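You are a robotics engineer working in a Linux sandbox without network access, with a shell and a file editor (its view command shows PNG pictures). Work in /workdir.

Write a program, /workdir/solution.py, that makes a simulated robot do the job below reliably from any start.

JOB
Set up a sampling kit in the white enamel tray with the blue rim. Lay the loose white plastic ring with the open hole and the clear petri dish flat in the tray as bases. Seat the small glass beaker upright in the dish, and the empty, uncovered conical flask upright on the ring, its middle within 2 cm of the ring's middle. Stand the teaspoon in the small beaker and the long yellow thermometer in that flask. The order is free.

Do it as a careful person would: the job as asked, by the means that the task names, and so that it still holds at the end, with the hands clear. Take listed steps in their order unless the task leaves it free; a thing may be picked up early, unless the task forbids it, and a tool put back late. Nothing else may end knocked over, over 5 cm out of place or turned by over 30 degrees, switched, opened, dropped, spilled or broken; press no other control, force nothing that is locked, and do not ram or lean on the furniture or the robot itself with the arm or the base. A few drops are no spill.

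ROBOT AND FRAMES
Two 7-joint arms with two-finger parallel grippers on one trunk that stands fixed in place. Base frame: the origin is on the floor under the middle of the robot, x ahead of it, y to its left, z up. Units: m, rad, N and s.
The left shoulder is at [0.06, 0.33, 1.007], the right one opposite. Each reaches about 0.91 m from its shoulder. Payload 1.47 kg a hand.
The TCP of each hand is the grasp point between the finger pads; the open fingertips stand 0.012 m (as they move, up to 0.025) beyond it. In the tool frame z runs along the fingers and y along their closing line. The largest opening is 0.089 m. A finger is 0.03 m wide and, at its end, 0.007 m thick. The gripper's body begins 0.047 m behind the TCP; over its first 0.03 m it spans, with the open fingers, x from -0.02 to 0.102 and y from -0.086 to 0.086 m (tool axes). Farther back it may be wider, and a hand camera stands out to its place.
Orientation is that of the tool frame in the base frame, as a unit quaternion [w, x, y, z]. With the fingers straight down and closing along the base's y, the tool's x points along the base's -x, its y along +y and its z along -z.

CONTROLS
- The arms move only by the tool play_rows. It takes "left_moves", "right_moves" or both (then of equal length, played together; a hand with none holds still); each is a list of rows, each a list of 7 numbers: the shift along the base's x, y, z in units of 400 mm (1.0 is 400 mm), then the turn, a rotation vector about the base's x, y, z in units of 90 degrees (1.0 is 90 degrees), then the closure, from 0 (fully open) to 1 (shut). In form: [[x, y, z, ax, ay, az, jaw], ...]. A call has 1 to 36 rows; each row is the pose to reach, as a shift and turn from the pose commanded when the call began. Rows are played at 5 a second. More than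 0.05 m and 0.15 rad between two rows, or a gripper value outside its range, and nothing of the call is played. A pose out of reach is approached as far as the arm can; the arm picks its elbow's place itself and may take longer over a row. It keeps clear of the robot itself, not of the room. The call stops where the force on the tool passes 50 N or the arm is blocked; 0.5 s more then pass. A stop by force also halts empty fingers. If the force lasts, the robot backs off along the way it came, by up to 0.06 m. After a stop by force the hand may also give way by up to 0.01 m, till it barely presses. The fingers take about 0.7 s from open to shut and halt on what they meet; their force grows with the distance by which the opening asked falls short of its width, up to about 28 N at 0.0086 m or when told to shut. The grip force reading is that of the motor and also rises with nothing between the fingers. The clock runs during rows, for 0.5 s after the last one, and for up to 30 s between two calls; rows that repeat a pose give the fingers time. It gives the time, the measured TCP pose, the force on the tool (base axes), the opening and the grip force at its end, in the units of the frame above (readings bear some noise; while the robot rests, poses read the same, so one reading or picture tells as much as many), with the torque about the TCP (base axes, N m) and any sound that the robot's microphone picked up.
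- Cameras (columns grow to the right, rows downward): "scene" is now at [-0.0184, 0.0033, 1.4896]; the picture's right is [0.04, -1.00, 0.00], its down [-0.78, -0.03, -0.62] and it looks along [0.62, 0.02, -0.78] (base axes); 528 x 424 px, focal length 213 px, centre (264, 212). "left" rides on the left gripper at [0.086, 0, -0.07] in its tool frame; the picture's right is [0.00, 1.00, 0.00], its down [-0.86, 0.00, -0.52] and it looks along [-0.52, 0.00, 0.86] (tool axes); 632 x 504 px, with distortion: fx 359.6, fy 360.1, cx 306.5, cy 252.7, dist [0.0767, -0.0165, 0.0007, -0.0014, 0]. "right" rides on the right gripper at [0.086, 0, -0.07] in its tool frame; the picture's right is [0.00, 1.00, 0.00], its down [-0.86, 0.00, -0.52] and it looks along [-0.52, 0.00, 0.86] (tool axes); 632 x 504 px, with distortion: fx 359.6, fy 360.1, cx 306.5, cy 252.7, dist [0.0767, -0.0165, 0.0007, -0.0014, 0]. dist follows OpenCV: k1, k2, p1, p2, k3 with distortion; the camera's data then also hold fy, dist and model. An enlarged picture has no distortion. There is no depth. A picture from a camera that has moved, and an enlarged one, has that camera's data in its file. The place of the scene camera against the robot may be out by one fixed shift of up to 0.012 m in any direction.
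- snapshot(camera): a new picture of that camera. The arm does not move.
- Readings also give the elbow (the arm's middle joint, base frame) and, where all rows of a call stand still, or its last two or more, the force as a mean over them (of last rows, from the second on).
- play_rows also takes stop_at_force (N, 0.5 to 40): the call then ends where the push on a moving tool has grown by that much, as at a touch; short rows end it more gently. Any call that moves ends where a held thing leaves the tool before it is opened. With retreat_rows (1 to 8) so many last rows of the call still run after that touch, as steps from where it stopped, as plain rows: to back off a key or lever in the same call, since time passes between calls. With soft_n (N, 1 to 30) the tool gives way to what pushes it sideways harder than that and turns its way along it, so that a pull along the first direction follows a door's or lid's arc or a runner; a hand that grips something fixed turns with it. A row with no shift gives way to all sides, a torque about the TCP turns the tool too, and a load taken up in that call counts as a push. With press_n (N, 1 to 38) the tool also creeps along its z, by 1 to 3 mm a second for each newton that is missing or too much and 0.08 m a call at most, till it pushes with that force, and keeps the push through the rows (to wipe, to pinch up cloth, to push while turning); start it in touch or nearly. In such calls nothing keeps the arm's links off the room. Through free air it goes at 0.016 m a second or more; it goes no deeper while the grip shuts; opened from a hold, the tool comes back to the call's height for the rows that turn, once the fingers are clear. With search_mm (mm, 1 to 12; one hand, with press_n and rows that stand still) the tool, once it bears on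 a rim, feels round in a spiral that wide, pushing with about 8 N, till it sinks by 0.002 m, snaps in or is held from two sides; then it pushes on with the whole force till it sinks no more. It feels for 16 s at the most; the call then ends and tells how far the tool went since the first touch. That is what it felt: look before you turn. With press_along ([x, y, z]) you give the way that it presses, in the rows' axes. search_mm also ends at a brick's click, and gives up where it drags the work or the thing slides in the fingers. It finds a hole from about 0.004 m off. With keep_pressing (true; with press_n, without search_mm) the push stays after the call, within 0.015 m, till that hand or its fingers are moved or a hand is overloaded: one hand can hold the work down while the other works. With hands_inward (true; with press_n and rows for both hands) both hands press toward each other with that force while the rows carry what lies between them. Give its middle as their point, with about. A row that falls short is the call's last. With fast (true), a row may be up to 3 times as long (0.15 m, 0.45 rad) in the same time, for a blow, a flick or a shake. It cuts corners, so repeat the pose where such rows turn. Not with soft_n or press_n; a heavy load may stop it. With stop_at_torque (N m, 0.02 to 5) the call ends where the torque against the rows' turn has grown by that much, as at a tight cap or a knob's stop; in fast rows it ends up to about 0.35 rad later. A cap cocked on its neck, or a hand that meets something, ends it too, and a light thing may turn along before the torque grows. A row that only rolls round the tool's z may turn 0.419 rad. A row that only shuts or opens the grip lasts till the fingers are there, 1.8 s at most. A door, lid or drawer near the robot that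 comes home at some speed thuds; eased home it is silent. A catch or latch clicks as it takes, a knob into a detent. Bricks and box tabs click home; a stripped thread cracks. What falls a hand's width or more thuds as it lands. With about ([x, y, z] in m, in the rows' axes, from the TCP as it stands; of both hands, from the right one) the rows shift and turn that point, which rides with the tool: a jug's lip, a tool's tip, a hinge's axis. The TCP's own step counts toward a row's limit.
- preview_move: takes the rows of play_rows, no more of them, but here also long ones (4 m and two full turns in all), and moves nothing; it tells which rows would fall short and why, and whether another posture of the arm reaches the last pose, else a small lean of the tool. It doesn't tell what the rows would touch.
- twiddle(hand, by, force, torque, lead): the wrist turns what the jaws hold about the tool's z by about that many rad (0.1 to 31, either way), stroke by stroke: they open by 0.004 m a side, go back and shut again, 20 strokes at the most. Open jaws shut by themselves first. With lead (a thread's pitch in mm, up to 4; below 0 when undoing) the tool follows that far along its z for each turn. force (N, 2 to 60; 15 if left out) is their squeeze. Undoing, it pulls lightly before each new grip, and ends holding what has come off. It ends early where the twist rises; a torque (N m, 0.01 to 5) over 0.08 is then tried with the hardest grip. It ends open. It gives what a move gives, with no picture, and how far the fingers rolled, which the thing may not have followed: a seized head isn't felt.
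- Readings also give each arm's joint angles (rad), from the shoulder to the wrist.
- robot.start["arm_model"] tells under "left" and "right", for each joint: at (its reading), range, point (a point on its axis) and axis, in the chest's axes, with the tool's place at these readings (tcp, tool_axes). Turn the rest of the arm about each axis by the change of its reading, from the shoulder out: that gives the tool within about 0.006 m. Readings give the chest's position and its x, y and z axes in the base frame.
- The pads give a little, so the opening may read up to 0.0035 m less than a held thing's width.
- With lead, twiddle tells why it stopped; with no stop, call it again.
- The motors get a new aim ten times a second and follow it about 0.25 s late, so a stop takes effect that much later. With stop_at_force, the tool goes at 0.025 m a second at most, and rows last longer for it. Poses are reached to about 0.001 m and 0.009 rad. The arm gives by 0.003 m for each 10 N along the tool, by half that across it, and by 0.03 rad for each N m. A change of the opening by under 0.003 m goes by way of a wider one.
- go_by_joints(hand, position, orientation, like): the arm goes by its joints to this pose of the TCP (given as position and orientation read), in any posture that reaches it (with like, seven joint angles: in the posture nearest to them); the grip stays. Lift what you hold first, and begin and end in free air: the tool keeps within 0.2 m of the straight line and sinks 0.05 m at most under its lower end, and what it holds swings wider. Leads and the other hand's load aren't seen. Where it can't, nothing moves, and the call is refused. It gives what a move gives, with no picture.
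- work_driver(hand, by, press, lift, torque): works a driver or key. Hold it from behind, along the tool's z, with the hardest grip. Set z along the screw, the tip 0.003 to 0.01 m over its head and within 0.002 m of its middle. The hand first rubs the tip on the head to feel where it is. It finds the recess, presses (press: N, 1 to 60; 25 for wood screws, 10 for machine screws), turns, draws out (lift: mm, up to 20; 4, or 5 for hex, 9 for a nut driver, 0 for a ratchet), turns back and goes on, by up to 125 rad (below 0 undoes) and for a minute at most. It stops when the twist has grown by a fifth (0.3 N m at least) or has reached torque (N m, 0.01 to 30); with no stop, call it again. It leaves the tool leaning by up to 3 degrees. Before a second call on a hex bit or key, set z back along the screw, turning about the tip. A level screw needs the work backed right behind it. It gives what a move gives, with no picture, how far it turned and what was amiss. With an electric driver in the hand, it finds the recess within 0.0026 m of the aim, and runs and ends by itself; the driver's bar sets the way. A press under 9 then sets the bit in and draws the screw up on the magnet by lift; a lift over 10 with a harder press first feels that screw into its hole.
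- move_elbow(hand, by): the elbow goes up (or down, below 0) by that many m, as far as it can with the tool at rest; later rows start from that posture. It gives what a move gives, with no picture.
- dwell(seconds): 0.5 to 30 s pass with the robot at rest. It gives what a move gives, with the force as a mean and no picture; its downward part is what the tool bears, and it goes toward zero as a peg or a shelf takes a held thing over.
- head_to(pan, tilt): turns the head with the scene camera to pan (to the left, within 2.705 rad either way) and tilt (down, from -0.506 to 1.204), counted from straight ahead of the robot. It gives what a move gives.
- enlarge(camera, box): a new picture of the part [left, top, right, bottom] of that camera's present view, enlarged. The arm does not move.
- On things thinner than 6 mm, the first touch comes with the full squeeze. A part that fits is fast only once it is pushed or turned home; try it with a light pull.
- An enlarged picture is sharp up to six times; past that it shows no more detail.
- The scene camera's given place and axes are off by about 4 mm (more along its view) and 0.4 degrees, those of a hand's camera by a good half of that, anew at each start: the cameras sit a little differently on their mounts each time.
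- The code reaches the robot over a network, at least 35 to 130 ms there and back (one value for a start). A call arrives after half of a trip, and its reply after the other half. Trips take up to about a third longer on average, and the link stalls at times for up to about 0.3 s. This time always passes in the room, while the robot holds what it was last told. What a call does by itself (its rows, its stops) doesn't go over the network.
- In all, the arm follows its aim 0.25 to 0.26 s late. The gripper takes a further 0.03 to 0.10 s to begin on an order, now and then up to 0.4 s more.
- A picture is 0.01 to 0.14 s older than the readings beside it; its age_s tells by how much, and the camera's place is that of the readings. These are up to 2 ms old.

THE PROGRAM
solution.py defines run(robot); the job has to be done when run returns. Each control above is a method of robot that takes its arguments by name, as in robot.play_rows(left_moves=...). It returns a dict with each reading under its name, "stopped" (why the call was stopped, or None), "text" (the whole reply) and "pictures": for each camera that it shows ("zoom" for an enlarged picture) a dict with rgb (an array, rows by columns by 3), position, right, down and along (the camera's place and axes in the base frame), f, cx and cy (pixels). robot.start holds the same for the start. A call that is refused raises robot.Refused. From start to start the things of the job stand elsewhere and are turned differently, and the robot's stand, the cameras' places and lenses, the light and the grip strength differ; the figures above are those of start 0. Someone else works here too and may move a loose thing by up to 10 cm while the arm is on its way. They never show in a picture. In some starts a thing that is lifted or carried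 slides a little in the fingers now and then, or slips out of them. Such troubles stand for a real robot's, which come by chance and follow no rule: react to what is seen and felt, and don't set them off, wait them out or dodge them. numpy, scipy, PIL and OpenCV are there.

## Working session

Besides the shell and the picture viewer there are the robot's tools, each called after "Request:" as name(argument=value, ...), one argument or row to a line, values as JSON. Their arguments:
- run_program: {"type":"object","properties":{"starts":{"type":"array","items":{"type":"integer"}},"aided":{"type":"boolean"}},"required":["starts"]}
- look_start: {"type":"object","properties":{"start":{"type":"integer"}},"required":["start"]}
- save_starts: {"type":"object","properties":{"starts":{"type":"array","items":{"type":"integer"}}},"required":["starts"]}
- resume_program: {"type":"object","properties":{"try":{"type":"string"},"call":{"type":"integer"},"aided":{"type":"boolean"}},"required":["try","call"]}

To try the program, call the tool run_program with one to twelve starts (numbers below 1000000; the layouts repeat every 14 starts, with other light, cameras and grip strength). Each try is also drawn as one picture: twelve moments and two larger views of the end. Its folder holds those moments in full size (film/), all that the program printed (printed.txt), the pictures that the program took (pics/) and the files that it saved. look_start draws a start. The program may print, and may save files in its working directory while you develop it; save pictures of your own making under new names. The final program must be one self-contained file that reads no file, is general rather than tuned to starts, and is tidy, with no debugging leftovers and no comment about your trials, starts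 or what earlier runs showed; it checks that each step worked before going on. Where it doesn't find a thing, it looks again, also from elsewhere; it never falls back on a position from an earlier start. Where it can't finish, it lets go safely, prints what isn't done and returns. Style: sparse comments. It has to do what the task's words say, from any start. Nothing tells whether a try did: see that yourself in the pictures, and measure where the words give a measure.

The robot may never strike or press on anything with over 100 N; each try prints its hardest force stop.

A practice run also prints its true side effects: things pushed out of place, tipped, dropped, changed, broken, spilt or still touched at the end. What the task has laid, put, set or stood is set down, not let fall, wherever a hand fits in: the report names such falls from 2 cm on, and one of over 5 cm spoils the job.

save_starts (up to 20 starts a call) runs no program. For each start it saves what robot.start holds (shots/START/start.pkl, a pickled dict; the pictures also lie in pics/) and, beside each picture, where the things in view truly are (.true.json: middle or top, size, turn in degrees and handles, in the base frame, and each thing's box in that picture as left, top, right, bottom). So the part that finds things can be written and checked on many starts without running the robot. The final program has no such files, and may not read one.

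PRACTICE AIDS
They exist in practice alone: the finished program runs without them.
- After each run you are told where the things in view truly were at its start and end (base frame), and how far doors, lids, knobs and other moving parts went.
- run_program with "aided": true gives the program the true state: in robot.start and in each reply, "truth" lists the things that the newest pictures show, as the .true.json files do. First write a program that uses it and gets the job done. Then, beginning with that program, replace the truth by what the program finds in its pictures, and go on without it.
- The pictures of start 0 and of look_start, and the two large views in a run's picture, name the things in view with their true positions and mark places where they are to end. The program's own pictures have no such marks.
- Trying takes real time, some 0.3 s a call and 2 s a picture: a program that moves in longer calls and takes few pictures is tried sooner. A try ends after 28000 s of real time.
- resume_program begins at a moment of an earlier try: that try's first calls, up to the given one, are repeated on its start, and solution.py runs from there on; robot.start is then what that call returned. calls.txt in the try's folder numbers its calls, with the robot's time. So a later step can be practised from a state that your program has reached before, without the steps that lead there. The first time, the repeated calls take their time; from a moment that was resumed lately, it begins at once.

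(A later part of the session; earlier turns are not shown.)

```bash
cd /workdir/dev; cat p3_see.py
```

```text
# A stroke is a run of model points with their directions, and the mark it leaves in a picture:
# a "line" or "spot" of that width, an "edge", or the "end" of a line.
Stroke = namedtuple("Stroke", "points along tint mark width faint weight")
Fit = namedtuple("Fit", "score thing")
# Derivatives are kept as whole numbers of so many steps a unit.
FINE = 10000


class View:
    """One picture, free of distortion, with its camera."""

    def __init__(self, picture, fault=(0, 0, 0, 0)):
        rgb = picture["rgb"]
        self.focal = np.array([picture["f"], picture.get("fy", picture["f"])])
        self.centre = np.array([picture["cx"], picture["cy"]])
        self.open = np.pad(np.ones(np.array(rgb.shape[:2]) - 6, np.uint8), 3)
        if "dist" in picture:
            lens = np.eye(3)
            lens[[0, 1], [0, 1]], lens[:2, 2] = self.focal, self.centre
            maps = cv2.initUndistortRectifyMap(lens, np.array(picture["dist"], float), None, lens,
                                               rgb.shape[1::-1], cv2.CV_32FC1)
            rgb = cv2.remap(rgb, *maps, cv2.INTER_CUBIC, borderMode=cv2.BORDER_REPLICATE)
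            self.open &= cv2.remap(self.open, *maps, cv2.INTER_NEAREST)
        self.rgb = rgb
        axes = np.column_stack([picture[k] for k in ("right", "down", "along")])
        self.eye = np.array(picture["position"]) + axes @ fault[:3]
        self.axes = axes @ turn(fault[3] * UP)
        self.layers = {}

    def pixels(self, points):
        x, y, depth = self.axes.T @ points.reshape(-1, 3).T - (self.eye @ self.axes)[:, None]
        depth = np.maximum(depth, 1e-3)
        pixels = np.column_stack([c + f * v / depth for c, f, v in zip(self.centre, self.focal, (x, y))])
        return pixels.reshape(*points.shape[:-1], 2), depth.reshape(points.shape[:-1])

    def hide(self, points):
        pixels, depth = self.pixels(points)
        if depth.min() > 0.005:
            hull = cv2.convexHull(pixels.astype(np.int32))
            cv2.fillConvexPoly(self.open, hull, 0)
            cv2.polylines(self.open, [hull], True, 0, 7)

    def shows(self, point):
        pixel, depth = self.pixels(point)
        return depth > 0.03 and (pixel > 0).all() and (pixel < self.open.shape[::-1]).all()

    def without(self, draw):
        """A copy in which the lines of a drawing are hidden."""
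        view = copy(self)
        view.open = self.open.copy()
        for stroke in draw(self.eye):
            for pixel, depth in zip(*self.pixels(stroke.points[0])):
                if depth > 0.03:
                    cv2.circle(view.open, pixel.round().astype(int).tolist(),
                               int(0.002 * self.focal[0] / depth) + 1, 0, -1)
        return view

    def tinted(self, tint):
        rgb = self.rgb.astype(np.float32)
        bright = rgb[rgb.sum(-1) >= np.percentile(rgb.sum(-1), 60)]
        r, g, b = np.moveaxis(rgb / np.median(bright, axis=0) + 0.12, -1, 0)
        dark, blue = -np.log((r + g + b) / 3), np.log(b / np.maximum(r, g))
        if tint == "dark":
            return dark
        if tint == "metal":
            coloured = cv2.dilate(np.log(np.max([r, g, b], 0) / np.min([r, g, b], 0)), np.ones((3, 3)))
            return np.clip(dark, 0, 0.7) * np.clip(2 - coloured / 0.15, 0, 1)
        if tint == "red":
            return np.log(r / g) - np.maximum(np.log(g / b), 0)
        if tint == "yellow":
            return np.log(np.minimum(r, g) / b)
        return blue

    def layer(self, tint, level):
        """First and second derivatives of a tint at one of ten scales, and by how much they are shrunk."""
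        shrunk = 2 ** max((level - 1) // 2, 0)
        if (tint, level) not in self.layers:
            if tint not in self.layers:
                self.layers[tint] = self.tinted(tint)
            image = cv2.resize(self.layers[tint], None, fx=1 / shrunk, fy=1 / shrunk, interpolation=cv2.INTER_AREA)
            sigma = 2 ** (level / 2) / shrunk
            if tint == "metal":
                glint = cv2.getStructuringElement(cv2.MORPH_ELLIPSE, (int(0.6 * sigma) * 2 + 3,) * 2)
                image = cv2.morphologyEx(image, cv2.MORPH_CLOSE, glint)
            image = cv2.GaussianBlur(image, (0, 0), sigma)
            orders = ((1, 0), (0, 1), (2, 0), (1, 1), (0, 2))
            self.layers[tint, level] = np.dstack([
                cv2.Sobel(image, cv2.CV_32F, i, j, scale=FINE * sigma ** (i + j) / (8 if i + j == 1 else 4))
                for i, j in orders]).astype(np.int16)
        return self.layers[tint, level], shrunk

    def derivatives(self, tint, pixels, widths):
        """The derivatives at these pixels, each at the scale that suits its mark's width."""
        levels = np.clip(np.round(2 * np.log2(widths / 2)), 0, 9).astype(int)
        found = np.zeros((len(pixels), 5), np.float32)
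        for level in np.flatnonzero(np.bincount(levels)):
            chosen, (layer, shrunk) = np.flatnonzero(levels == level), self.layer(tint, level)
            for part in np.array_split(chosen, len(chosen) // 30000 + 1):
                at = (pixels[None, part].astype(np.float32) + 0.5) / np.float32(shrunk) - 0.5
                found[part] = cv2.remap(layer, at, None, cv2.INTER_LINEAR, borderMode=cv2.BORDER_REPLICATE)[0]
        return found.T / FINE

    def evidence(self, stroke, blur=0.0):
        """Per point, how clearly its mark shows (-1 to 1), and whether it is in sight."""
        pixels, depth = self.pixels(stroke.points)
        x, y = (np.clip(pixels[..., i], 0, self.open.shape[1 - i] - 1).astype(int) for i in (0, 1))
        seen = (self.open[y, x] > 0) & (depth > 0.03)
        ahead = (stroke.points + 1e-3 * stroke.along)[seen]
        pixels, widths = pixels[seen], (np.maximum(stroke.width, blur) * self.focal[0] / depth)[seen]
        run = (self.pixels(ahead)[0] - pixels).T
        tx, ty = run / (np.sqrt(run[0] ** 2 + run[1] ** 2) + 1e-9)
        gx, gy, gxx, gxy, gyy = self.derivatives(stroke.tint, pixels, widths)
        bend_along = gxx * tx ** 2 + 2 * gxy * tx * ty + gyy * ty ** 2
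        bend_across = gxx + gyy - bend_along
        slope_along, slope_across = gx * tx + gy * ty, gy * tx - gx * ty
        if stroke.mark == "line":
            value = -bend_across - np.abs(bend_along) - 0.3 * np.abs(slope_across)
        elif stroke.mark == "spot":
            value = -2 * np.maximum(bend_across, bend_along)
        elif stroke.mark == "end":
            value = -slope_along - np.abs(slope_across)
        else:
            value = (np.hypot(slope_across, 0.7 * bend_across)
                     - np.hypot(slope_along, 0.7 * bend_along))
        clarity = np.zeros(seen.shape)
        clarity[seen] = np.maximum(value / (np.abs(value) + stroke.faint), -0.4)
        return clarity, seen * stroke.weight


def match(views, draw, blur=0.0):
    """How well the strokes drawn for each guess agree with the views; hidden parts count less."""
    total, sight = 0.0, 0.0
    for view in views:
        shown, whole = 0.0, 0.0
        for stroke in draw(view.eye):
            value, seen = view.evidence(stroke, blur)
            total, shown = total + (value * seen).mean(-1), shown + seen.mean(-1)
            whole = whole + np.broadcast_to(stroke.weight, seen.shape).mean(-1)
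        sight = sight + np.sqrt(shown * whole) + 0.2 * whole
    return 1.2 * total / (sight + 1e-9)


def match_many(views, draw, guesses, blur=0.0):
    """Matches the drawings of many guesses, a thousand at a time."""
    return np.concatenate([match(views, draw(*(part[i:i + 1000] for part in guesses)), blur)
                           for i in range(0, len(guesses[0]), 1000)])


def climb(rate, size, rounds=7):
    """The best rated guess of so many numbers, each about 1 at most, by ever tighter sampling."""
    random = np.random.default_rng(0)
    best, middle, shape, count = np.zeros(size), np.zeros(size), np.eye(size), 24 * size
    for _ in range(rounds):
        guesses = random.multivariate_normal(middle, shape, count)
        guesses[0] = best
        rating = rate(guesses)
        elite = guesses[np.argsort(-rating)[:count // 6]]
        best, middle = elite[0], elite[:3].mean(0)
        shape = 0.75 * (elite - middle).T @ (elite - middle) / len(elite) + 0.2 * shape
    return best, rating.max()


def peaks(points, rating, count, spacing):
    """The numbers of the best rated points that keep their distance from each other."""
    chosen = []
    for i in np.argsort(-rating)[:3000]:
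        if len(chosen) < count and all(np.abs(points[i] - points[k]).max() > spacing for k in chosen):
            chosen.append(i)
    return chosen


def patch(centre, half, step):
    x, y = (np.arange(c - h, c + h + 1e-9, step) for c, h in zip(centre, np.broadcast_to(half, 2)))
    return np.stack(np.meshgrid(x, y, [0.0]), -1).reshape(-1, 3)


def directions(leans, step):
    """Directions all round at so many degrees from upright, about a step of degrees apart."""
    return np.array([np.sin(t) * heading(yaw) + np.cos(t) * UP for t in np.radians(leans)
                     for yaw in np.linspace(0, 360, int(360 / step * np.sin(t)) + 1, endpoint=False)])


# Round things: circles (radius, height, mark, width, faint, weight), then the wall's profile.
CIRCLES = {
    "ring": [(0.027, 0.0128, "edge", 0.001, 0.02, 1.3), (0.042, 0.0128, "edge", 0.001, 0.01, 0.8),
             (0.0548, 0.01, "edge", 0.001, 0.01, 0.8), (0.068, 0.0055, "edge", 0.001, 0.01, 1.0)],
    "dish": [(0.0434, 0.0135, "edge", 0.001, 0.03, 1.0), (0.0433, 0.013, "line", 0.002, 0.02, 0.4),
             (0.0433, 0.001, "edge", 0.001, 0.01, 0.4)],
    "beaker": [(0.038, 0.0955, "edge", 0.001, 0.03, 1.3), (0.0368, 0.095, "line", 0.002, 0.02, 0.3)],
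    "flask": [(0.0162, 0.1425, "line", 0.002, 0.04, 0.5), (0.0165, 0.1425, "edge", 0.001, 0.04, 0.6),
              (0.0415, 0.009, "edge", 0.001, 0.01, 0.5)],
    "large beaker": [(0.067, 0.003, "edge", 0.002, 0.01, 1.0),
                     (0.071, 0.198, "edge", 0.002, 0.02, 0.5)],
}
NEAR_HALVES = {"beaker": [(0.035, 0.004, "edge", 0.001, 0.01, 0.7)]}
# These dark circles show only where the glass stands on something.
FOOTPRINTS = {"dish": [(0.0354, 0.001, "line", 0.0025, 0.04, 0.5)],
              "flask": [(0.0305, 0.001, "line", 0.0018, 0.04, 0.6)]}
WALLS = {
    "beaker": [(0.0345, 0.01), (0.035, 0.088)],
    "flask": [(0.0412, 0.02), (0.0178, 0.104), (0.0168, 0.138)],
    "large beaker": [(0.068, 0.01), (0.068, 0.19)],
}


def draw_round(name, feet, axes, lifted, count):
    circles = CIRCLES[name] + ([] if lifted else FOOTPRINTS.get(name, []))

    def draw(eye):
        toward = eye - feet
        rise = (toward * axes).sum(-1, keepdims=True)
        toward = toward - rise * axes
        reach = np.linalg.norm(toward, axis=-1, keepdims=True) + 1e-9
        first = (toward / reach)[:, None]
        second = np.cross(axes[:, None], first)
        angles = np.linspace(0, 2 * np.pi, count, endpoint=False)[:, None]
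        out = np.cos(angles) * first + np.sin(angles) * second
        along = np.cos(angles) * second - np.sin(angles) * first
        near = np.cos(angles[:, 0]) > -0.1
        strokes = [Stroke((feet + height * axes)[:, None] + radius * out, along, "dark", *looks)
                   for radius, height, *looks in circles]
        strokes += [Stroke((feet + height * axes)[:, None] + radius * out[:, near], along[:, near], "dark", *looks)
                    for radius, height, *looks in NEAR_HALVES.get(name, [])]
        wall = WALLS.get(name, [])
        for (r0, h0), (r1, h1) in zip(wall, wall[1:]):
            slope = (r1 - r0) / (h1 - h0)
            cosine = ((r0 + slope * (rise - h0)) / reach)[:, None]
            sides = np.tile([1, -1], count // 5)[:, None]
            parts = np.repeat(np.linspace(0, 1, count // 5), 2)[:, None]
            out = np.clip(cosine, -1, 1) * first + sides * np.sqrt(np.maximum(1 - cosine ** 2, 0)) * second
            points = feet[:, None] + (h0 + parts * (h1 - h0)) * axes[:, None] + (r0 + parts * (r1 - r0)) * out
            weight = (np.abs(cosine[..., 0]) < 0.9) * min(8 * (h1 - h0), 0.7)
            strokes.append(Stroke(points, axes[:, None] + slope * out, "dark", "edge", 0.001, 0.01, weight))
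        return strokes
    return draw


# Long things: runs along the axis (from, to, points, tint, mark, width, faint, weight).
RUNS = {
    "thermometer": [(0.007, 0.007, 1, "red", "spot", 0.006, 0.1, 1.0),
                    (0.28, 0.28, 1, "yellow", "spot", 0.009, 0.1, 1.0),
                    (0.11, 0.265, 16, "yellow", "line", 0.005, 0.015, 0.7),
                    (0.02, 0.09, 8, "red", "line", 0.002, 0.015, 0.4)],
    "eyewash": [(0.02, 0.035, 2, "red", "line", 0.028, 0.1, 0.6),
                (0.11, 0.16, 5, "red", "line", 0.03, 0.1, 1.0),
                (0.055, 0.085, 3, "dark", "line", 0.028, 0.2, 0.6)],
    "eyewash lever": [(0.125, 0.155, 4, "red", "line", 0.012, 0.1, 1.0)],
}


def draw_long(feet, axes, runs):
    strokes = [Stroke(feet[:, None] + np.linspace(low, high, count)[:, None] * axes[:, None],
                      axes[:, None], *looks) for low, high, count, *looks in runs]
    return lambda eye: strokes


def draw_spoon(feet, axes, face):
    """The bowl's rim and its dark middle, then the handle that slopes back from it."""
    side = unit(np.cross(face, axes) + 1e-9)
    frames = np.stack([axes, side, np.cross(axes, side)], axis=1)
    angles = np.linspace(0.5, 2 * np.pi - 0.5, 14)
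    rim = np.column_stack([0.026 + 0.026 * np.cos(angles), 0.014 * np.sin(angles), np.full(14, 0.004)])
    rim_runs = unit(np.gradient(rim, axis=0))
    handle = np.linspace((0.06, 0, 0.007), (0.13, 0, -0.0035), 14)
    slope = unit(handle[-1:] - handle[:1]) @ frames

    def draw(eye):
        facing = np.abs((unit(eye - feet) * frames[:, 2]).sum(-1, keepdims=True))
        bowl = feet + (0.038 - 0.011 * facing) * axes
        end = feet[:, None] + np.array([[0.14, 0, -0.003]]) @ frames
        return [Stroke(feet[:, None] + rim @ frames, rim_runs @ frames, "dark", "edge", 0.002, 0.04, 0.5),
                Stroke(bowl[:, None], slope, "metal", "spot", 0.012 + 0.012 * facing, 0.15, 0.5),
                Stroke(feet[:, None] + handle @ frames, slope, "metal", "line", 0.002 + 0.005 * facing, 0.08, 1.2),
                Stroke(end, slope, "metal", "end", 0.006, 0.1, 0.3 * facing)]
    return draw


def drawing(name, feet, axes, face=UP, lifted=False, count=40):
    feet, axes = np.broadcast_arrays(feet, axes)
    if name == "spoon":
        return draw_spoon(feet, axes, face)
    if name in RUNS:
        return draw_long(feet, axes, RUNS[name])
    return draw_round(name, feet, axes, lifted, count)


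def draw_tray(places, turns, tints=("blue",)):
    """The blue rim, for guesses of the tray's place and turn."""
    inner, radius = np.r_[TRAY_HALF - TRAY_CORNER, 0], TRAY_CORNER - 0.0018
    points, along = [], []
    for side in range(0, 360, 90):
        out, run = heading(side), heading(side + 90)
        for angle in side + np.array([20, 45, 70]):
            points.append(inner * (out + run) + radius * heading(angle))
            along.append(heading(angle + 90))
        for part in np.linspace(-1, 1, 12):
            points.append(inner * (out + part * run) + radius * out)
            along.append(run)
    spin = Rotation.from_rotvec(np.outer(turns, UP)).as_matrix().transpose(0, 2, 1)
    points = places[:, None] + np.array(points) @ spin + UP * (TRAY_HEIGHT - 0.0025)
    strokes = [Stroke(points, np.array(along) @ spin, tint, "line", 0.003, 0.05, 1.0) for tint in tints]
    return lambda eye: strokes


def finger_strokes(pose, opening):
    """The outline of the fingers' ends as the hand's own camera sees it."""
    edges = np.array([[[-13.7, 0, -24], [-13.7, 0, -6]], [[-10.5, 0, -1.3], [11.5, 0, -1.3]],
                      [[16.5, 2.8, -2.5], [16.5, 5.5, -2.5]], [[16.5, 6.8, -4], [16.5, 6.8, -18]]])
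    edges = edges / 1000 + [0, opening / 2, fingertip(opening)]
    edges = np.vstack([edges, edges * [1, -1, 1]]) @ pose.R.T + pose.p
    runs = edges[:, 1] - edges[:, 0]
    points = edges[:, 0] + np.linspace(0, 1, 8)[:, None, None] * runs
    return [Stroke(points.reshape(1, -1, 3), np.tile(unit(runs), (8, 1)), "dark", "edge", 0.0005, 0.5, 1)]


def camera_fault(view, strokes, doubt, roll=0.0):
    """The shift in its own axes and the roll of a camera that put known strokes where they show."""
    def rate(steps):
        faults = (fault + spread * steps)[:, None]
        moved = [stroke._replace(points=stroke.points - faults[..., :3] @ view.axes.T
                                 - faults[..., 3:] * np.cross(view.axes[:, 2], stroke.points - view.eye))
                 for stroke in strokes]
        return match([view], lambda eye: moved, blur)

    fault = np.zeros(4)
    for shift, blur in ((doubt, 1.4 * doubt), (doubt / 3, doubt / 2), (doubt / 8, 0.0)):
        spread = np.array([shift, shift, shift, roll])
        fault = fault + spread * climb(rate, 4, 10)[0]
    return fault


def find_tray(views, heights):
    def rate(guesses, blur):
        return match_many(views, draw_tray, (guesses[:, :3], guesses[:, 3]), blur)

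    places = patch((0.55, 0.15), (0.14, 0.3), 0.02)
    guesses = np.vstack([np.column_stack([places + height * UP, np.full(len(places), angle)])
                         for height, angle in product(heights, np.radians(np.arange(-90, 90, 10)))])
    fits = []
    for guess in guesses[peaks(guesses, rate(guesses, 0.03), 5, 0.04)]:
        for blur, spread in ((0.025, 0.015), (0.01, 0.005), (0.0, 0.0015)):
            spread = spread * np.array([1, 1, 1, 5])
            step, score = climb(lambda steps: rate(guess + spread * steps, blur), 4)
            guess = guess + spread * step
        fits.append((score, Pose(guess[:3], turn(guess[3] * UP))))
    return max(fits, key=lambda fit: fit[0])


def find_screen(views, tray):
    """The low screen to the right of the work place, by its dark top edge."""
    lines = patch((tray.p[1] - 0.55, 0), (0.3, 0.3), 0.003)
    along = np.column_stack([np.cos(lines[:, 1]), np.sin(lines[:, 1]), lines[:, 2]])
    middles = tray.p * [1, 0, 1] + np.outer(lines[:, 0], [0, 1, 0]) + [0.08, 0, SCREEN_HEIGHT]
    edge = partial(draw_long, runs=[(-0.14, 0.16, 20, "dark", "line", 0.012, 0.2, 1)])
    best = np.argmax(match_many(views, edge, (middles, along)))
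    return Pose(middles[best] + [0, 0.004, 0], turn(lines[best, 1] * UP))


def freedom(shifts=(), turns=()):
    """The ways in which a pose may be off, as rows of a shift and a turn."""
    return np.array([[*shift, 0, 0, 0] for shift in shifts] + [[0, 0, 0, *spin] for spin in turns])


def displaced(thing, pivot, motions):
    spin = Rotation.from_rotvec(motions[:, 3:])
    return pivot + spin.apply(thing.foot - pivot) + motions[:, :3], spin.apply(thing.axis)


def refine(name, views, thing, ways, lifted=False):
    """The best fit of a thing near a pose."""
    def rate(steps):
        return match(views, drawing(name, *displaced(thing, pivot, steps @ ways), thing.face, lifted))

    pivot = middle_of(name, thing)
    step, score = climb(rate, len(ways), 4 + len(ways))
    feet, axes = displaced(thing, pivot, step[None] @ ways)
    return Fit(score, Thing(feet[0], axes[0], thing.face))


def search(name, views, feet, axes, ways, face=UP, lifted=False):
    """The best fit of a thing, starting from the most promising of many poses."""
    def rate(chosen, count):
        draw = partial(drawing, name, face=face, lifted=lifted, count=count)
        return match_many(views, draw, (feet[chosen], axes[chosen]), blur)

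    feet, axes = np.broadcast_arrays(feet, axes)
    chosen, blur = np.arange(len(feet)), 0.003 if name in CIRCLES else 0.005
    if not len(chosen):
        return Fit(0.0, None)
    if len(chosen) > 2000 and name in CIRCLES:
        chosen = np.argsort(-rate(chosen, 12))[:1500]
    ends = np.hstack([feet, feet + BODY[name][-1][1] * axes])[chosen]
    spacing = 0.01 if len(chosen) > 100 else 0.003
    return best_of(refine(name, views, Thing(feet[i], axes[i], face), ways, lifted)
                   for i in chosen[peaks(ends, rate(chosen, 40), 4, spacing)])


def best_of(fits):
    return max(fits, key=lambda fit: fit.score, default=Fit(0.0, None))
```

```bash
cd /workdir/dev; cat p4_eyes.py
```

```text
LEVEL = freedom(0.0015 * np.eye(3)[:2])
# The least score that counts as having found a thing.
SURE = {"ring": 0.3, "dish": 0.27, "beaker": 0.27, "flask": 0.22, "spoon": 0.38, "thermometer": 0.32,
        "large beaker": 0.15, "eyewash": 0.25, "tray": 0.15}
# By how much a nodded glass must fit better than one that sits in the fingers as it was taken.
FIRM = {"beaker": 0.05, "flask": 0.12}
# How high the two ends of a rod's axis are when it lies.
LYING = {"spoon": (0.008, 0.004), "thermometer": (0.005, 0.0055)}
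# Spots that give a rod away: how far along it, their tint and their width.
SPOTS = {"spoon": [(0.027, "metal", 0.024)], "thermometer": [(0.007, "red", 0.006), (0.28, "yellow", 0.009)]}
# The degrees by which a fallen thing may lean.
LEANS = {"dish": range(0, 41, 10), "ring": range(0, 31, 7), "beaker": (0, 9, 18, 80, 88), "flask": (0, 7, 14, 21, 100)}


def least_score(name, views):
    """Chance likenesses of a rod fade where several views are taken together."""
    return SURE[name] * (0.85 if name in RODS and len(views) > 2 else 1)


def loose(name):
    angle = 0.003 / max(BODY[name][-1][1], 0.08)
    return freedom(0.002 * np.eye(3), angle * np.eye(3))


class Eyes:
    """Takes the pictures and finds things in them."""

    def __init__(self, link, room, arms):
        self.link, self.room, self.arms = link, room, arms
        self.faults = {"left": [], "right": [], "scene": []}
        self.head = None
        # Things that fell or went missing: round where to look, and how far.
        self.fallen = {}
        # Rods that have been over their vessels.
        self.offered = set()

    def view(self, picture, camera):
        view = View(picture, np.mean(self.faults[camera], axis=0))
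        for arm in self.arms:
            for part in arm.outline():
                view.hide(part)
        return view

    def shoot(self, arm):
        """A view from a hand; the first few set the camera right by the fingers."""
        picture = self.link.call("snapshot", camera=arm.side)["pictures"][arm.side]
        if len(self.faults[arm.side]) < 3:
            fingers = finger_strokes(arm.pose, arm.read("opening"))
            self.faults[arm.side].append(camera_fault(View(picture), fingers, 0.003))
        return self.view(picture, arm.side)

    def zoom(self, point, half):
        centre, depth = self.head.pixels(point)
        half = self.head.focal * half * np.array([1, 0.8]) / depth
        centre = np.clip(centre, half, self.head.open.shape[::-1] - half)
        box = [*(centre - half).tolist(), *(centre + half).tolist()]
        return self.link.call("enlarge", camera="scene", box=box)["pictures"]["zoom"]

    def aim_head(self):
        """Turns the head to the tray and sets its camera right by the tray's rim."""
        tray = self.room.tray
        self.link.call("head_to", pan=np.radians(bearing(tray.p)), tilt=0.8)
        self.head = View(self.link.call("snapshot", camera="scene")["pictures"]["scene"])
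        rim = draw_tray(tray.p[None], [np.radians(bearing(tray.R[:, 0]))], ("blue", "dark"))(None)
        self.faults["scene"].append(camera_fault(View(self.zoom(tray.p, 0.26)), rim, 0.01, 0.003))

    def overview(self, point, half=0.2):
        return self.view(self.zoom(point, half), "scene")

    def area(self, near, reach, step):
        """Places on the bench and in the tray, near a point if one is given."""
        low, high = WORK_AREA
        if near is not None:
            near = np.clip(near[:2], low, high)
            low, high = np.maximum(low, near - reach), np.minimum(high, near + reach)
        return self.room.resting(None, patch((low + high) / 2, (high - low) / 2, step))

    def places(self, name, near=None, reach=0.0, step=0.0035):
        """Where a thing could rest without being inside another one."""
        room = self.room
        places, radius = room.resting(name, self.area(near, reach, step)), BODY[name][0][2]
        free = room.from_screen(places) > radius - 0.005
        for other, thing in room.things.items():
            stacked = name == BASE.get(other) or other in (name, BASE.get(name))
            if other in ORDER and not (stacked or other in RODS or name in RODS):
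                span = np.linalg.norm((places - thing.foot)[:, :2], axis=1)
                free &= span > max(radius, BODY[other][0][2])
        return places[free]

    def standing(self, name, views, places):
        fit = search(name, views, places, UP, LEVEL)
        return fit._replace(thing=Thing(self.room.resting(name, fit.thing.foot), UP)) if fit.thing else fit

    def lying(self, name, views, places, rises=(0.0,)):
        """The best fit of a lying rod, with an end raised by one of the rises, starting from its spots."""
        (tip, end), length = LYING[name], BODY[name][-1][1]
        points = np.vstack([places + (tip + rise) * UP for rise in rises])
        slopes = (np.unique([rises, np.negative(rises)]) + end - tip) / length
        axes = directions(90 - np.degrees(slopes), 0.2 / length)
        feet = [np.zeros((0, 3))]
        for along, tint, width in SPOTS[name]:
            spot = partial(draw_long, axes=UP[None], runs=[(0, 0, 1, tint, "spot", width, 0.1, 1)])
            best = peaks(points, match(views, spot(points)), 40 if name == "spoon" else 10, 0.01)
            feet += [points[i] - along * axes for i in best]
        feet, axes = np.vstack(feet), np.tile(axes, (len(feet) - 1, 1))
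        ends = np.stack([feet, feet + length * axes])
        lower = (ends[..., 2] - self.room.ground(ends)).min(axis=0)
        inside = ((ends[..., :2] > WORK_AREA[0]) & (ends[..., :2] < WORK_AREA[1])).all(axis=(0, 2))
        chosen = inside & (lower > -0.002) & (lower < 0.02)
        ways = loose(name) if len(rises) > 1 else freedom(0.002 * np.eye(3)[:2], [0.004 / length * UP])
        return search(name, views, feet[chosen], axes[chosen], ways)

    def askew(self, name, views, near, reach):
        """The best fit of a fallen thing that leans or rests on another, or lies on its side."""
        length = BODY[name][-1][1]
        if name in RODS:
            return self.lying(name, views, self.area(near, reach + length / 2, 0.004), np.arange(0, 0.07, 0.007))
        places, axes = self.area(near, reach, 0.005), directions(LEANS[name], 10)
        rises = np.where(axes[:, 2] > 0.999, BEARS["ring"][0], BODY[name][0][2] * np.hypot(*axes.T[:2]))
        feet = places[:, None] + np.outer(rises, UP) - length / 2 * axes * [1, 1, 0]
        return search(name, views, feet.reshape(-1, 3), np.tile(axes, (len(places), 1)), loose(name), lifted=True)

    def in_vessel(self, name, views):
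        """The best fit of a rod that stands in its vessel and leans on the mouth."""
        base = BASE[name]
        vessel, (floor, radius) = self.room.things[base], BEARS[base]
        glass = drawing(base, vessel.foot[None], vessel.axis[None], count=120)
        views = [view.without(glass) for view in views if view.shows(middle_of(base, vessel))] or views
        feet = patch((0, 0), radius, 0.007)
        feet = feet[np.linalg.norm(feet, axis=1) < radius] + (floor + 0.002) * UP
        mouth = directions([90], 0.25 / MOUTH[base]) * (MOUTH[base] - 0.004) + BODY[base][-1][1] * UP
        axes = unit(mouth - feet[:, None]).reshape(-1, 3)
        feet = vessel.foot + np.repeat(feet, len(mouth), axis=0)
        return best_of(search(name, views, feet, axes, loose(name)[:5], heading(roll))
                       for roll in range(0, 360, 45 if name == "spoon" else 360))

    def in_hand(self, name, views, pose, grasped, last):
        """The best fit of a held thing, which may have slid and turned between the pads."""
        thing, (x, y, z) = in_room(grasped, pose), pose.R.T
        pivot = thing.foot + (pose.p - thing.foot) @ thing.axis * thing.axis
        sideways, few = np.cross(y, thing.axis), np.radians([-4, -2, 0, 2, 4])
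        nods = np.array([[0, 0, 0, *(a * y + b * sideways)] for a, b in product(few, few)])
        slides = product(np.arange(-0.003 - SAG.get(name, 0.024), 0.028, 0.003), np.arange(-0.027, 0.028, 0.003),
                         np.radians(np.arange(-36, 37, 1.5)))
        motions = np.array([[*(a * thing.axis + b * sideways), *(c * y)] for a, b, c in slides])
        ways = freedom([0.001 * x, 0.001 * z, 0.0005 * y], [0.008 * y, 0.008 * sideways])
        stayed = refine(name, views, thing, ways[:3], True)
        nodded = search(name, views, *displaced(thing, pivot, nods), ways, thing.face, True)
        moved = search(name, views, *displaced(thing, pivot, motions), ways, thing.face, True)
        jump = min(np.linalg.norm(moved.thing.foot - in_room(held, pose).foot) for held in (grasped, last))
        if moved.score > nodded.score + 0.03 + (1 if name in SAG else 2) * jump:
            return moved
        return nodded if nodded.score > stayed.score + FIRM.get(name, 0) else stayed

    def find(self, name, views, near=None, reach=0.0):
        for view in views:
            view.layers.clear()
        if name in RODS:
            return self.lying(name, views, self.places(name, near, reach + BODY[name][-1][1] / 2))
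        return self.standing(name, views, self.places(name, near, reach))

    def obstacles(self, views):
        """Finds the tall things that stand in the arms' way."""
        room = self.room
        for view in views:
            view.layers.clear()
        for name in ("eyewash", "large beaker"):
            places = self.places(name, step=0.005)
            fit = self.standing(name, views, places[room.from_rim(places) > BODY[name][0][2]])
            if fit.score > SURE[name]:
                room.things[name] = fit.thing
        if "eyewash" in room.things:
            places = room.things["eyewash"].foot + 0.04 * directions([90], 10)
            room.things["eyewash lever"] = self.standing("eyewash lever", views, places).thing

    def take_bearings(self, views):
        """Finds the tray, and with it the bench."""
        room = self.room
        score, tray = find_tray(views, room.bench + np.array([0] if room.tray else np.linspace(-0.1, 0.1, 9)))
        if score < SURE["tray"]:
            raise Trouble("the tray is not to be seen")
        room.bench = room.bench if room.tray else tray.p[2]
        room.tray = Pose(np.r_[tray.p[:2], room.bench], tray.R)
        room.screen = room.screen or find_screen(views, tray)
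        if not self.head:
            self.aim_head()

    def survey(self, views):
        """Finds all loose things anew."""
        room = self.room
        before, room.things = room.things, {}
        for name in ("ring", "dish", "flask", "beaker", "spoon", "thermometer"):
            self.locate(name, views, before.get(name))
            if name == "beaker":
                self.check_beaker(views)
        if not {"eyewash", "large beaker"} <= set(before):
            self.obstacles(views)
        room.things = {name: thing for name, thing in before.items() if name not in ORDER} | room.things

    def locate(self, name, views, last):
        """Looks for a thing where it was, then everywhere, then as a fallen one, then in its vessel."""
        least = least_score(name, views)
        fit = self.find(name, views, middle_of(name, last), 0.02) if last else Fit(0.0, None)
        if fit.score < SURE[name]:
            fit = self.find(name, views)
        if name in self.fallen:
            askew = self.askew(name, views, *self.fallen[name])
            fit = askew if askew.score > max(fit.score, least) + 0.04 else fit
        if fit.score < least and name in self.offered and BASE[name] in self.room.things:
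            if self.stands_in(name, views):
                return
        if self.settle(name, fit, views, None if name in self.offered else last):
            return
        if name in self.fallen:
            self.fallen[name] = self.fallen[name][0], min(self.fallen[name][1] + 0.07, 0.27)
        elif last:
            self.fallen[name] = middle_of(name, last), 0.13

    def check_beaker(self, views):
        """Notes it where the beaker has come to rest with one side on the dish's rim."""
        dish, beaker = map(self.room.things.get, ("dish", "beaker"))
        if dish is None or beaker is None or apart(dish.foot, beaker.foot) > 0.03:
            return
        feet, axes = dish.foot + patch((0, 0), 0.021, 0.003) + 0.009 * UP, directions([9], 3)
        fit = search("beaker", views, np.repeat(feet, len(axes), axis=0), np.tile(axes, (len(feet), 1)),
                     loose("beaker")[:5])
        if lean(fit.thing.axis) > 4.5 and fit.score > refine("beaker", views, beaker, LEVEL).score + 0.06:
            self.room.things["beaker"], self.fallen["beaker"] = fit.thing, (dish.foot, 0.03)

    def stands_in(self, name, views):
        """Whether a rod shows in its vessel, where the glass makes it faint."""
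        fit = self.in_vessel(name, views)
        seen = fit.score > (0.45 if len(views) > 2 else 0.75) * SURE[name]
        if seen:
            self.room.things[name] = fit.thing
        return seen

    def settle(self, name, fit, views, last):
        """Takes a new find for a thing, unless it shows about as well where it was last seen."""
        sure = fit.score > least_score(name, views)
        if last is not None:
            near = sure and apart(middle_of(name, fit.thing), middle_of(name, last)) < 0.02
            if name in self.fallen or not near:
                stayed = refine(name, views, last, LEVEL / 2)
                if stayed.score > max(0.4 * SURE[name], fit.score - (0.02 if near else 0.1)):
                    fit, sure = stayed, True
        if sure:
            self.room.things[name] = fit.thing
        return sure

    def follow(self, name, views, doubt=0.0):
        """Finds a thing again that may have been moved; a shift within the doubt is not believed."""
        things = self.room.things
        last = things[name]
        if not self.settle(name, self.find(name, views, middle_of(name, last), 0.12), views, last):
            raise Trouble(f"the {name} is out of sight")
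        if apart(things[name].foot, last.foot) < doubt:
            things[name] = last
        return things[name]

    def still_there(self, name, views):
        return refine(name, views, self.room.things[name], LEVEL / 2).score > 0.4 * SURE[name]
```

```bash
cd /workdir/dev; cat p5_job.py
```

```text
# Where in the tray the two bases are wanted.
SPOT = {"dish": (-0.035, 0.11), "ring": (-0.035, -0.08)}
# The opening of the fingers before a grip, and the least and most that a true hold reads.
GRIP = {
    "dish": (0.026, 0.002, 0.012),
    "ring": (0.064, 0.036, 0.054),
    "beaker": (WIDE, 0.06, 0.08),
    "flask": (0.07, 0.026, 0.042),
    "spoon": (0.03, -0.002, 0.014),
    "thermometer": (0.03, 0.004, 0.013),
}
# How far from its lower end a rod is taken, the best first.
GRASPS = {"spoon": (0.115, 0.12, 0.125), "thermometer": (0.205, 0.225, 0.245, 0.265, 0.185, 0.17)}
# The hand's tilt, the height of the hold and its cost. From the side, the pads get under the beaker's lip.
GLASS_HOLDS = {
    "beaker": [(60, 0.064, 0), (75, 0.064, 0.4), (90, 0.064, 0.8), (15, 0.07, 2), (30, 0.072, 2), (0, 0.068, 2.4)],
    "flask": [(tilt, 0.122, abs(tilt - 30) / 40) for tilt in (0, 15, 30, 45, 60, 90, 105)],
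}
# The heights over its seat at which a thing is looked at on its way down.
STATIONS = {"dish": (0.055, 0.018), "beaker": (0.075, 0.018), "spoon": (0.121, 0.06, 0.018),
            "ring": (0.055, 0.018), "flask": (0.08, 0.018), "thermometer": (0.17, 0.11, 0.018)}
# How far off its seat a thing may be let down.
SLACK = {"beaker": 0.008, "flask": 0.004, "dish": 0.0025, "ring": 0.004, None: 0.008}
# Points of the bench that each hand looks at, with its direction and tilt.
SIGHTS = {"left": (((0.55, 0.24), 0, 50), ((0.58, -0.04), -50, 56)),
          "right": (((0.55, -0.14), 0, 48), ((0.58, 0.12), 45, 58))}

# A low hold has the fingertips on the ground.
Hold = namedtuple("Hold", "pose cost low")


def tips_at(name, point, R):
    """The tool's pose that has its pads round a point and the lowest fingertip at its height."""
    sunk = fingertip(GRIP[name][0]) * -R[2, 2] + 0.015 * abs(R[2, 0])
    return Pose(point + sunk * UP - 0.015 * R[:, 2] * [1, 1, 0], R)


def rod_holds(name, rod, ground, any_way):
    """Holds from which a rod can be stood in its vessel, or any that will move it."""
    spots = GRASPS[name]
    if any_way:
        spots = np.arange(0.06, BODY[name][-1][1] - 0.01, 0.015)
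    best = 0.5 * BODY[name][-1][1] if any_way else spots[0]
    slope = 90 - lean(rod.axis)
    for along, tilt, side, flip in product(spots, (0, -15, 15, -30), (0, 0.007, -0.007), (1, -1)[:1 + any_way]):
        R = attitude(bearing(flip * rod.axis), tilt + flip * slope * (abs(slope) > 4))
        point = rod.foot + along * rod.axis + side * R[:, 1]
        low = point[2] < ground + 0.02
        pose = tips_at(name, np.r_[point[:2], ground if low else point[2] - 0.012], R)
        yield Hold(pose, abs(tilt) / 15 + abs(along - best) / 0.03 + abs(side) / 0.004, low)


def round_holds(name, thing, ground):
    """Holds on the wall of a base or round a glass, turned along with it where it leans."""
    spin, level = swing(UP, thing.axis), lean(thing.axis) < 4
    yaws = np.arange(-180, 180, 15) + (0 if level else bearing(thing.axis))
    if name in SPOT:
        low, radius = level and thing.foot[2] < ground + 0.007, 0.0425 if name == "dish" else 0.046
        for yaw, side, tilt in product(yaws, (1, -1), (0, 8)):
            R = attitude(yaw, tilt)
            pose = tips_at(name, side * radius * R[:, 1] + (ground - thing.foot[2] if low else 0.006) * UP, R)
            yield Hold(Pose(thing.foot + spin @ pose.p, spin @ R), tilt / 4, low)
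    else:
        _, top, radius = BODY[name][-1]
        for yaw, (tilt, height, cost) in product(yaws, GLASS_HOLDS[name]):
            pose = Pose(thing.foot + height * thing.axis, spin @ attitude(yaw, tilt))
            mouth = heading(tilt) @ [top - height, radius, 0]
            if tilt < 80 or not level:
                yield Hold(backed(pose, max(mouth - PALM, 0)), cost, False)


class Transfer:
    """Brings one thing onto or into its base, or into a pose that is given."""

    def __init__(self, eyes, name, place=None):
        self.eyes, self.room, self.name, self.place = eyes, eyes.room, name, place
        self.base = BASE[name] if place is None else None
        self.laid = name in RODS and place is not None
        self.stations = (0.055,) if self.laid else STATIONS[name]
        self.lift = (0.055 + SAG.get(name, 0)) * UP
        self.opening, _, self.width = GRIP[name]
        self.arm, self.origin, self.grasped, self.held = None, None, None, None
        self.drop, self.trail, self.aside = None, [], np.zeros(3)

    @property
    def seat(self):
        if self.base is None:
            return self.place.foot
        return self.room.things[self.base].foot + BEARS[self.base][0] * UP + self.aside

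    def placing(self, held, yaw, height=0.0):
        """The tool's pose, facing yaw, that has a held thing so high over its seat."""
        if self.laid:
            R = attitude(bearing(self.place.axis * held.axis[0]))
            return holding(held, R, Thing(self.seat + height * UP, self.place.axis))
        slant, back = {"beaker": (12, 0.008), "flask": (4, 0.005)}.get(self.base, (0, 0))
        axis = turn(np.radians(slant) * heading(yaw + 90)) @ UP
        goal = Thing(self.seat - back * heading(yaw) + height * axis, axis)
        return holding(held, attitude(yaw, np.degrees(np.arctan2(held.axis[0], -held.axis[2]))), goal)

    def plan_drop(self, arm, held, state):
        """A way to the seat: the poses that lead over it, and the hand's direction there."""
        name = self.name
        skip = (name, "bench") if name in SPOT or self.laid else (name,)
        load = np.vstack([body_points(name, held) @ turn([0, slip, 0]) for slip in (-0.15, 0, 0.15)])
        if name in SAG and lean(self.room.things[name].axis) < 45:
            load = np.vstack([load, load - SAG[name] * held.axis])
        options = []
        for yaw in [0] if self.laid else range(-180, 180, 15):
            over, pose = self.placing(held, yaw, self.stations[0]), self.placing(held, yaw)
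            if arm.within_reach(pose) and arm.within_reach(over):
                gap = arm.hand_gap([pose, backed(pose, 0.03), over], Leg(pose, self.opening, skip))
                spin = np.linalg.norm(turn_between(state[0].R, pose.R))
                in_the_way = (heading(yaw) @ heading(bearing(self.seat))) ** 2 * (2 if name in RODS else 1)
                if gap > 0.002:
                    options.append((arm.strain(pose) + spin / 4 + 0.01 / gap + in_the_way, yaw, over, pose))
        for _, yaw, over, pose in sorted(options, key=lambda option: option[0])[:6]:
            then = [Leg(pose, self.width, skip, None, 0.002),
                    Leg(backed(pose, 0.08), self.opening, skip, None, 0.002)]
            poses, _ = arm.route(over, state, then, opening=self.width, skip=(name,), load=load, margin=0.006)
            if poses:
                return poses, yaw
        return None

    def plan(self):
        """The arm and the hold that bring the thing to its seat, and the way to that hold."""
        name, thing = self.name, self.room.things[self.name]
        ground = self.room.ground(middle_of(name, thing))
        holds = rod_holds(name, thing, ground, self.laid) if name in RODS else round_holds(name, thing, ground)
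        options = []
        for hold, arm in product(holds, self.eyes.arms):
            if not arm.within_reach(hold.pose):
                continue
            held, facing = in_tool(thing, hold.pose), bearing(self.seat - arm.shoulder)
            ends = [self.placing(held, facing + off) for off in (0, 90, -90)]
            ends = [pose for pose in ends if arm.within_reach(pose)]
            leg = Leg(hold.pose, self.opening, (name, "bench") if hold.low else (name,), None, 0.002)
            gap = arm.hand_gap([backed(hold.pose, d) for d in (0, 0.02, 0.05)], leg) if ends else 0
            if gap > leg.margin:
                cost = hold.cost + arm.strain(hold.pose) + min(map(arm.strain, ends)) + 0.012 / gap
                options.append((cost + 0.5 * (self.arm is arm.other), arm, hold, held, leg))
        for _, arm, hold, held, leg in sorted(options, key=lambda option: option[0])[:30]:
            then = [leg, leg._replace(to=shifted(hold.pose, self.lift), opening=self.width)]
            poses, state = arm.route(backed(hold.pose, 0.09), then=then, opening=self.opening)
            self.drop = poses and self.plan_drop(arm, held, state)
            if self.drop:
                return arm, hold, poses
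        return None

    def reach(self):
        """Brings a hand's fingers round the thing where it is now seen to be."""
        name, eyes = self.name, self.eyes
        for _ in range(6):
            plan = self.plan()
            if plan is None and self.arm:
                self.arm.park()
                plan = self.plan()
            if plan is None:
                return None
            arm, hold, poses = plan
            arm.other.park()
            self.arm, arm.jaw = arm, 1 - self.opening / WIDE
            arm.move(poses)
            before = self.room.things[name]
            now = eyes.follow(name, [eyes.shoot(arm)])
            if apart(now.foot, before.foot) > 0.008 or now.axis @ before.axis < 0.998:
                continue
            spin = swing(before.axis, now.axis)
            pose = Pose(now.foot + spin @ (hold.pose.p - before.foot), spin @ hold.pose.R)
            arm.move([backed(pose, 0.075)])
            blocked = arm.feel((0.069 if hold.low else 0.075) * pose.R[:, 2], 0.005)
            if not blocked and eyes.still_there(name, [eyes.shoot(arm)]):
                return hold
            arm.move([backed(pose, 0.12)], 0.015)
            eyes.follow(name, [eyes.shoot(arm)])
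        raise Trouble(f"the {name} does not stay put")

    def take(self, hold):
        name, arm, (opening, least, most) = self.name, self.arm, GRIP[self.name]
        if hold.low:
            if not arm.feel(-0.014 * UP, 0.001):
                raise Trouble(f"no ground is felt at the {name}")
            if name in SPOT:
                spare = 0.002 + fingertip((least + most) / 2) - fingertip(opening)
                arm.move([shifted(arm.aim, spare * UP)])
        self.origin = self.room.things[name]
        self.grasped = self.held = in_tool(self.origin, arm.pose)
        self.width = arm.grip(0.0)
        if not least < self.width < most:
            raise Trouble(f"the {name} was missed")
        self.trail = [shifted(arm.aim, self.lift)]
        arm.move(self.trail, 0.015)
        self.check_grip()
        self.eyes.fallen.pop(name, None)
        if name == "spoon" and self.width < 0.002:
            # Rolled onto its edge, the handle is too thin to be felt.
            self.grasped = self.held = self.held._replace(face=np.array([0.0, 1.0, 0.0]))
            if self.eyes.find(name, [self.eyes.shoot(arm)], middle_of(name, self.origin)).score > SURE[name]:
                raise Slipped("the spoon was left behind")

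    def check_grip(self):
        if self.arm.read("opening") < GRIP[self.name][1] / 2:
            raise Slipped(f"the {self.name} has slipped out")

    def look(self, views):
        """Measures how the thing now sits in the fingers."""
        name, arm = self.name, self.arm
        self.check_grip()
        fit = self.eyes.in_hand(name, views, arm.pose, self.grasped, self.held)
        if fit.score < 0.4 * SURE[name]:
            raise Trouble(f"the {name} is not to be seen in the hand")
        self.room.things[name], self.held = fit.thing, in_tool(fit.thing, arm.pose)

    def in_mouth(self):
        vessel, rod = self.room.things[self.base], self.room.things[self.name]
        mouth = vessel.foot + BODY[self.base][-1][1] * UP
        along = (mouth - rod.foot)[2] / rod.axis[2]
        return along < 0 or apart(rod.foot + along * rod.axis, mouth) < MOUTH[self.base]

    def align(self, yaw, height):
        """Brings the thing over its seat by sight, and tells whether a small move did it."""
        name, arm, eyes = self.name, self.arm, self.eyes
        for _ in range(3):
            views = [eyes.shoot(arm), eyes.overview(self.seat + (height + BODY[name][-1][1]) / 2 * UP)]
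            self.look(views[1:] if name == "spoon" else views)
            if self.base:
                eyes.follow(self.base, views, 0.006 * (height < self.stations[0]))
            pose = self.placing(self.held, yaw, height)
            miss = apart(self.room.things[name].foot, in_room(self.held, pose).foot)
            if miss > 0.03 or (self.base in MOUTH and not self.in_mouth()):
                return False
            arm.move([pose], 0.008, 0.03)
            if miss < SLACK[self.base]:
                return True
        return miss < 2 * SLACK[self.base]

    def lower(self, yaw):
        """Lowers the thing station by station, and tells whether it has come to bear on its seat."""
        arm, last = self.arm, self.stations[-1]
        if self.laid:
            return arm.feel(-(last + 0.015) * UP, 0.002, 2.0)
        for height, lower in zip(self.stations, self.stations[1:]):
            if not self.align(yaw, height):
                return False
            if arm.feel(self.placing(self.held, yaw, lower).p - arm.aim.p, 0.004, 2.0):
                return False
        if not self.align(yaw, last):
            return False
        way = self.placing(self.held, yaw).p - arm.aim.p
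        touched = arm.feel(way + 0.03 * unit(way), 0.001, 2.0)
        if touched and self.base == "dish":
            # A small circle nudges the light dish to the middle under the beaker.
            middle = shifted(arm.aim, 0.002 * UP)
            arm.play([middle, *(shifted(middle, 0.003 * heading(a)) for a in range(0, 391, 30)), middle])
            touched = arm.feel(-0.015 * UP, 0.001, 2.0)
        above = (in_room(self.held, arm.pose).foot - self.seat)[2]
        return touched and above < (0.012 if self.name in RODS else 0.006)

    def put(self):
        name, arm, eyes = self.name, self.arm, self.eyes
        if self.base in MOUTH:
            eyes.offered.add(name)
        for attempt, aside in enumerate((0, 0, *(0.004 * heading(45 + 90 * k) for k in (0, 2, 1, 3)))):
            self.aside = aside
            drop = self.plan_drop(arm, self.held, (arm.pose, arm.joints))
            if drop is None and attempt:
                raise Trouble(f"there is no way on with the {name}")
            poses, yaw = drop or self.drop
            arm.move(poses, 0.03, 0.1)
            self.trail += poses
            if self.lower(yaw):
                break
            thing = in_room(self.held, arm.pose)
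            rise = self.seat[2] + self.stations[0] + 0.01 - thing.foot[2]
            way = thing.axis / thing.axis[2] if self.base in MOUTH else UP
            self.trail.append(shifted(arm.aim, max(rise, 0.005) * way))
            arm.move(self.trail[-1:], 0.008)
        else:
            raise Trouble(f"the {name} does not go onto its seat")
        self.room.things[name], self.trail = in_room(self.held, arm.pose), []
        arm.grip(self.opening)
        arm.move([backed(arm.aim, 0.09)], 0.012)
        views = [eyes.shoot(arm), eyes.overview(middle_of(name, self.room.things[name]))]
        if self.base not in MOUTH:
            eyes.follow(name, views)
        elif not eyes.stands_in(name, views):
            raise Trouble(f"the {name} is not to be seen in the {self.base}")
        if name == "beaker":
            eyes.check_beaker(views)

    def put_back(self):
        """Sets the thing down where it was taken from, by the way that it came."""
        arm = self.arm
        over = holding(self.held, self.trail[0].R, self.origin._replace(foot=self.origin.foot + self.lift))
        self.eyes.offered.discard(self.name)
        arm.play(arm.rows(self.trail[:0:-1] + [over], 0.015, 0.07))
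        if not arm.feel((self.room.bench - arm.aim.p[2]) * UP, 0.002, 2.0):
            raise Trouble(f"nothing is felt under the {self.name}")
        self.room.things[self.name] = in_room(self.held, arm.pose)

    def withdraw(self):
        arm = self.arm
        arm.grip(self.opening)
        arm.move([shifted(arm.aim, 0.08 * unit(UP - arm.aim.R[:, 2]))], 0.012)

    def carry(self, hold):
        try:
            self.take(hold)
            self.put()
        except Trouble as trouble:
            if self.trail and not isinstance(trouble, Slipped):
                self.put_back()
            raise

    def run(self):
        """Tells whether any arm could bring the thing there."""
        try:
            hold = self.reach()
            if hold:
                self.carry(hold)
        except Trouble as trouble:
            if isinstance(trouble, Slipped):
                self.eyes.fallen[self.name] = middle_of(self.name, in_room(self.held, self.arm.pose)), 0.13
            if self.arm:
                self.withdraw()
            raise
        if self.arm:
            self.arm.park()
        return hold is not None


class Job:
    def __init__(self, link):
        self.room = Room()
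        left, right = self.arms = [Arm(link, side, self.room) for side in ("left", "right")]
        left.other, right.other = right, left
        self.eyes = Eyes(link, self.room, self.arms)
        self.surveys, self.spots, self.tries = 0, {}, dict.fromkeys(ORDER, 0)

    def unfold(self):
        for arm in self.arms:
            aside = Pose(arm.shoulder + [0.3, -0.03 * arm.outward, 0.245], attitude(-150 * arm.outward))
            arm.move([aside, arm.home])

    def survey(self):
        """Looks the bench over with both hands, each time from other places."""
        room, views = self.room, []
        swerve = (0, 1, -1, 0.5, -0.5)[self.surveys % 5]
        self.surveys += 1
        for arm in self.arms:
            arm.park()
        for arm in self.arms:
            arm.jaw = 0.0
            for (x, y), yaw, tilt in SIGHTS[arm.side]:
                point = np.array([x - 0.03 * abs(swerve), y + 0.04 * swerve, room.bench])
                poses, _ = arm.route(looking_at(point, yaw + 15 * swerve, tilt, 0.52))
                if poses:
                    arm.move(poses)
                    views.append(self.eyes.shoot(arm))
            arm.park()
        self.eyes.take_bearings(views)
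        views.append(self.eyes.overview(room.tray.p + 0.08 * UP, 0.28))
        views += [self.eyes.overview(room.things[name].foot + 0.08 * UP, 0.125) for name in MOUTH if self.done(name)]
        self.eyes.survey(views)

    def done(self, name):
        room = self.room
        thing = room.things.get(name)
        if thing is None:
            return False
        if name in SPOT:
            return lean(thing.axis) < 4 and room.from_rim(thing.foot) < -BODY[name][0][2] - 0.02
        if not self.done(BASE[name]):
            return False
        offset = apart(thing.foot, room.things[BASE[name]].foot)
        if name in RODS:
            return lean(thing.axis) < 50 and offset < 0.045
        return lean(thing.axis) < 4 and offset < 0.012

    def set_right(self, name):
        """Whether a thing is done; a bare base that lies far off its spot gets another try."""
        if not self.done(name):
            return False
        if name not in SPOT or self.tries[name] > 3 or any(self.done(top) for top in MOUTH if BASE[top] == name):
            return True
        return name in self.spots and apart(self.room.things[name].foot, self.spots[name].foot) < 0.03

    def free_spot(self, name, wish, in_tray):
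        """The place near a wished one where a thing has room to stand."""
        room = self.room
        places = room.resting(None, patch(wish[:2], 0.2, 0.005))
        free = room.gap(places + 0.008 * UP, (name, "bench")) - BODY[name][0][2]
        allowed = (free > 0.003) & (places[:, 0] > WORK_AREA[0][0] + 0.08)
        if in_tray:
            allowed &= room.from_rim(places) < 0
        cost = np.linalg.norm((places - wish)[:, :2], axis=1) + 4 * np.maximum(0.02 - free, 0)
        return Thing(places[np.argmin(cost + 9 * ~allowed)], UP)

    def free_bed(self, name, wish):
        """The pose near a wished place in which a rod lies free for the hand."""
        room, beds = self.room, []
        for place, yaw in product(room.resting(None, patch(wish[:2], (0.1, 0.25), 0.025)), range(-90, 91, 30)):
            rod = Thing(place + LYING[name][0] * UP - BODY[name][-1][1] / 2 * heading(yaw), heading(yaw))
            pose = next(rod_holds(name, rod, place[2], False)).pose
            points = np.vstack([body_points(name, rod), pose.p + hand_points(GRIP[name][0]) @ pose.R.T])
            gap = min(room.gap(points, (name, "bench")).min(), rod.foot[0] - WORK_AREA[0][0])
            beds.append((apart(place, wish) + abs(yaw) / 600 + 30 * max(0.02 - gap, 0), rod))
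        return min(beds, key=lambda bed: bed[0])[1]

    def step(self, name):
        """Brings a thing to its place, or else to where it is easier to take."""
        tray, middle = self.room.tray, np.array([0.5, 0.0, self.room.bench])
        self.tries[name] += 1
        if name in SPOT:
            self.spots[name] = self.free_spot(name, tray.p + tray.R @ np.r_[SPOT[name], 0], True)
        if Transfer(self.eyes, name, self.spots.get(name)).run():
            return
        place = self.free_bed(name, (tray.p + middle) / 2) if name in RODS else self.free_spot(name, middle, False)
        if not Transfer(self.eyes, name, place).run():
            self.tries[name] += 2
            raise Trouble(f"no arm can bring the {name} to its place")

    def next_step(self):
        """The first thing that can be placed now; one that keeps failing waits for the others."""
        ready = [name for name in ORDER if name in self.room.things and not self.set_right(name)
                 and (name in SPOT or self.set_right(BASE[name])) and self.tries[name] < 10]
        return min(ready, key=lambda name: self.tries[name] // 5, default=None)

    def work(self):
        self.unfold()
        for _ in range(12):
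            try:
                for _ in range(4):
                    self.survey()
                    if all(name in self.room.things for name in ORDER):
                        break
                if all(map(self.done, ORDER)):
                    return
                if not self.next_step():
                    break
                for _ in range(10):
                    if self.next_step():
                        self.step(self.next_step())
            except Trouble as trouble:
                print("Looking again:", trouble)
        for arm in self.arms:
            with suppress(Trouble):
                arm.park()
        print("Not done:", ", ".join(name for name in ORDER if not self.done(name)))


def run(robot):
    Job(Link(robot)).work()
```

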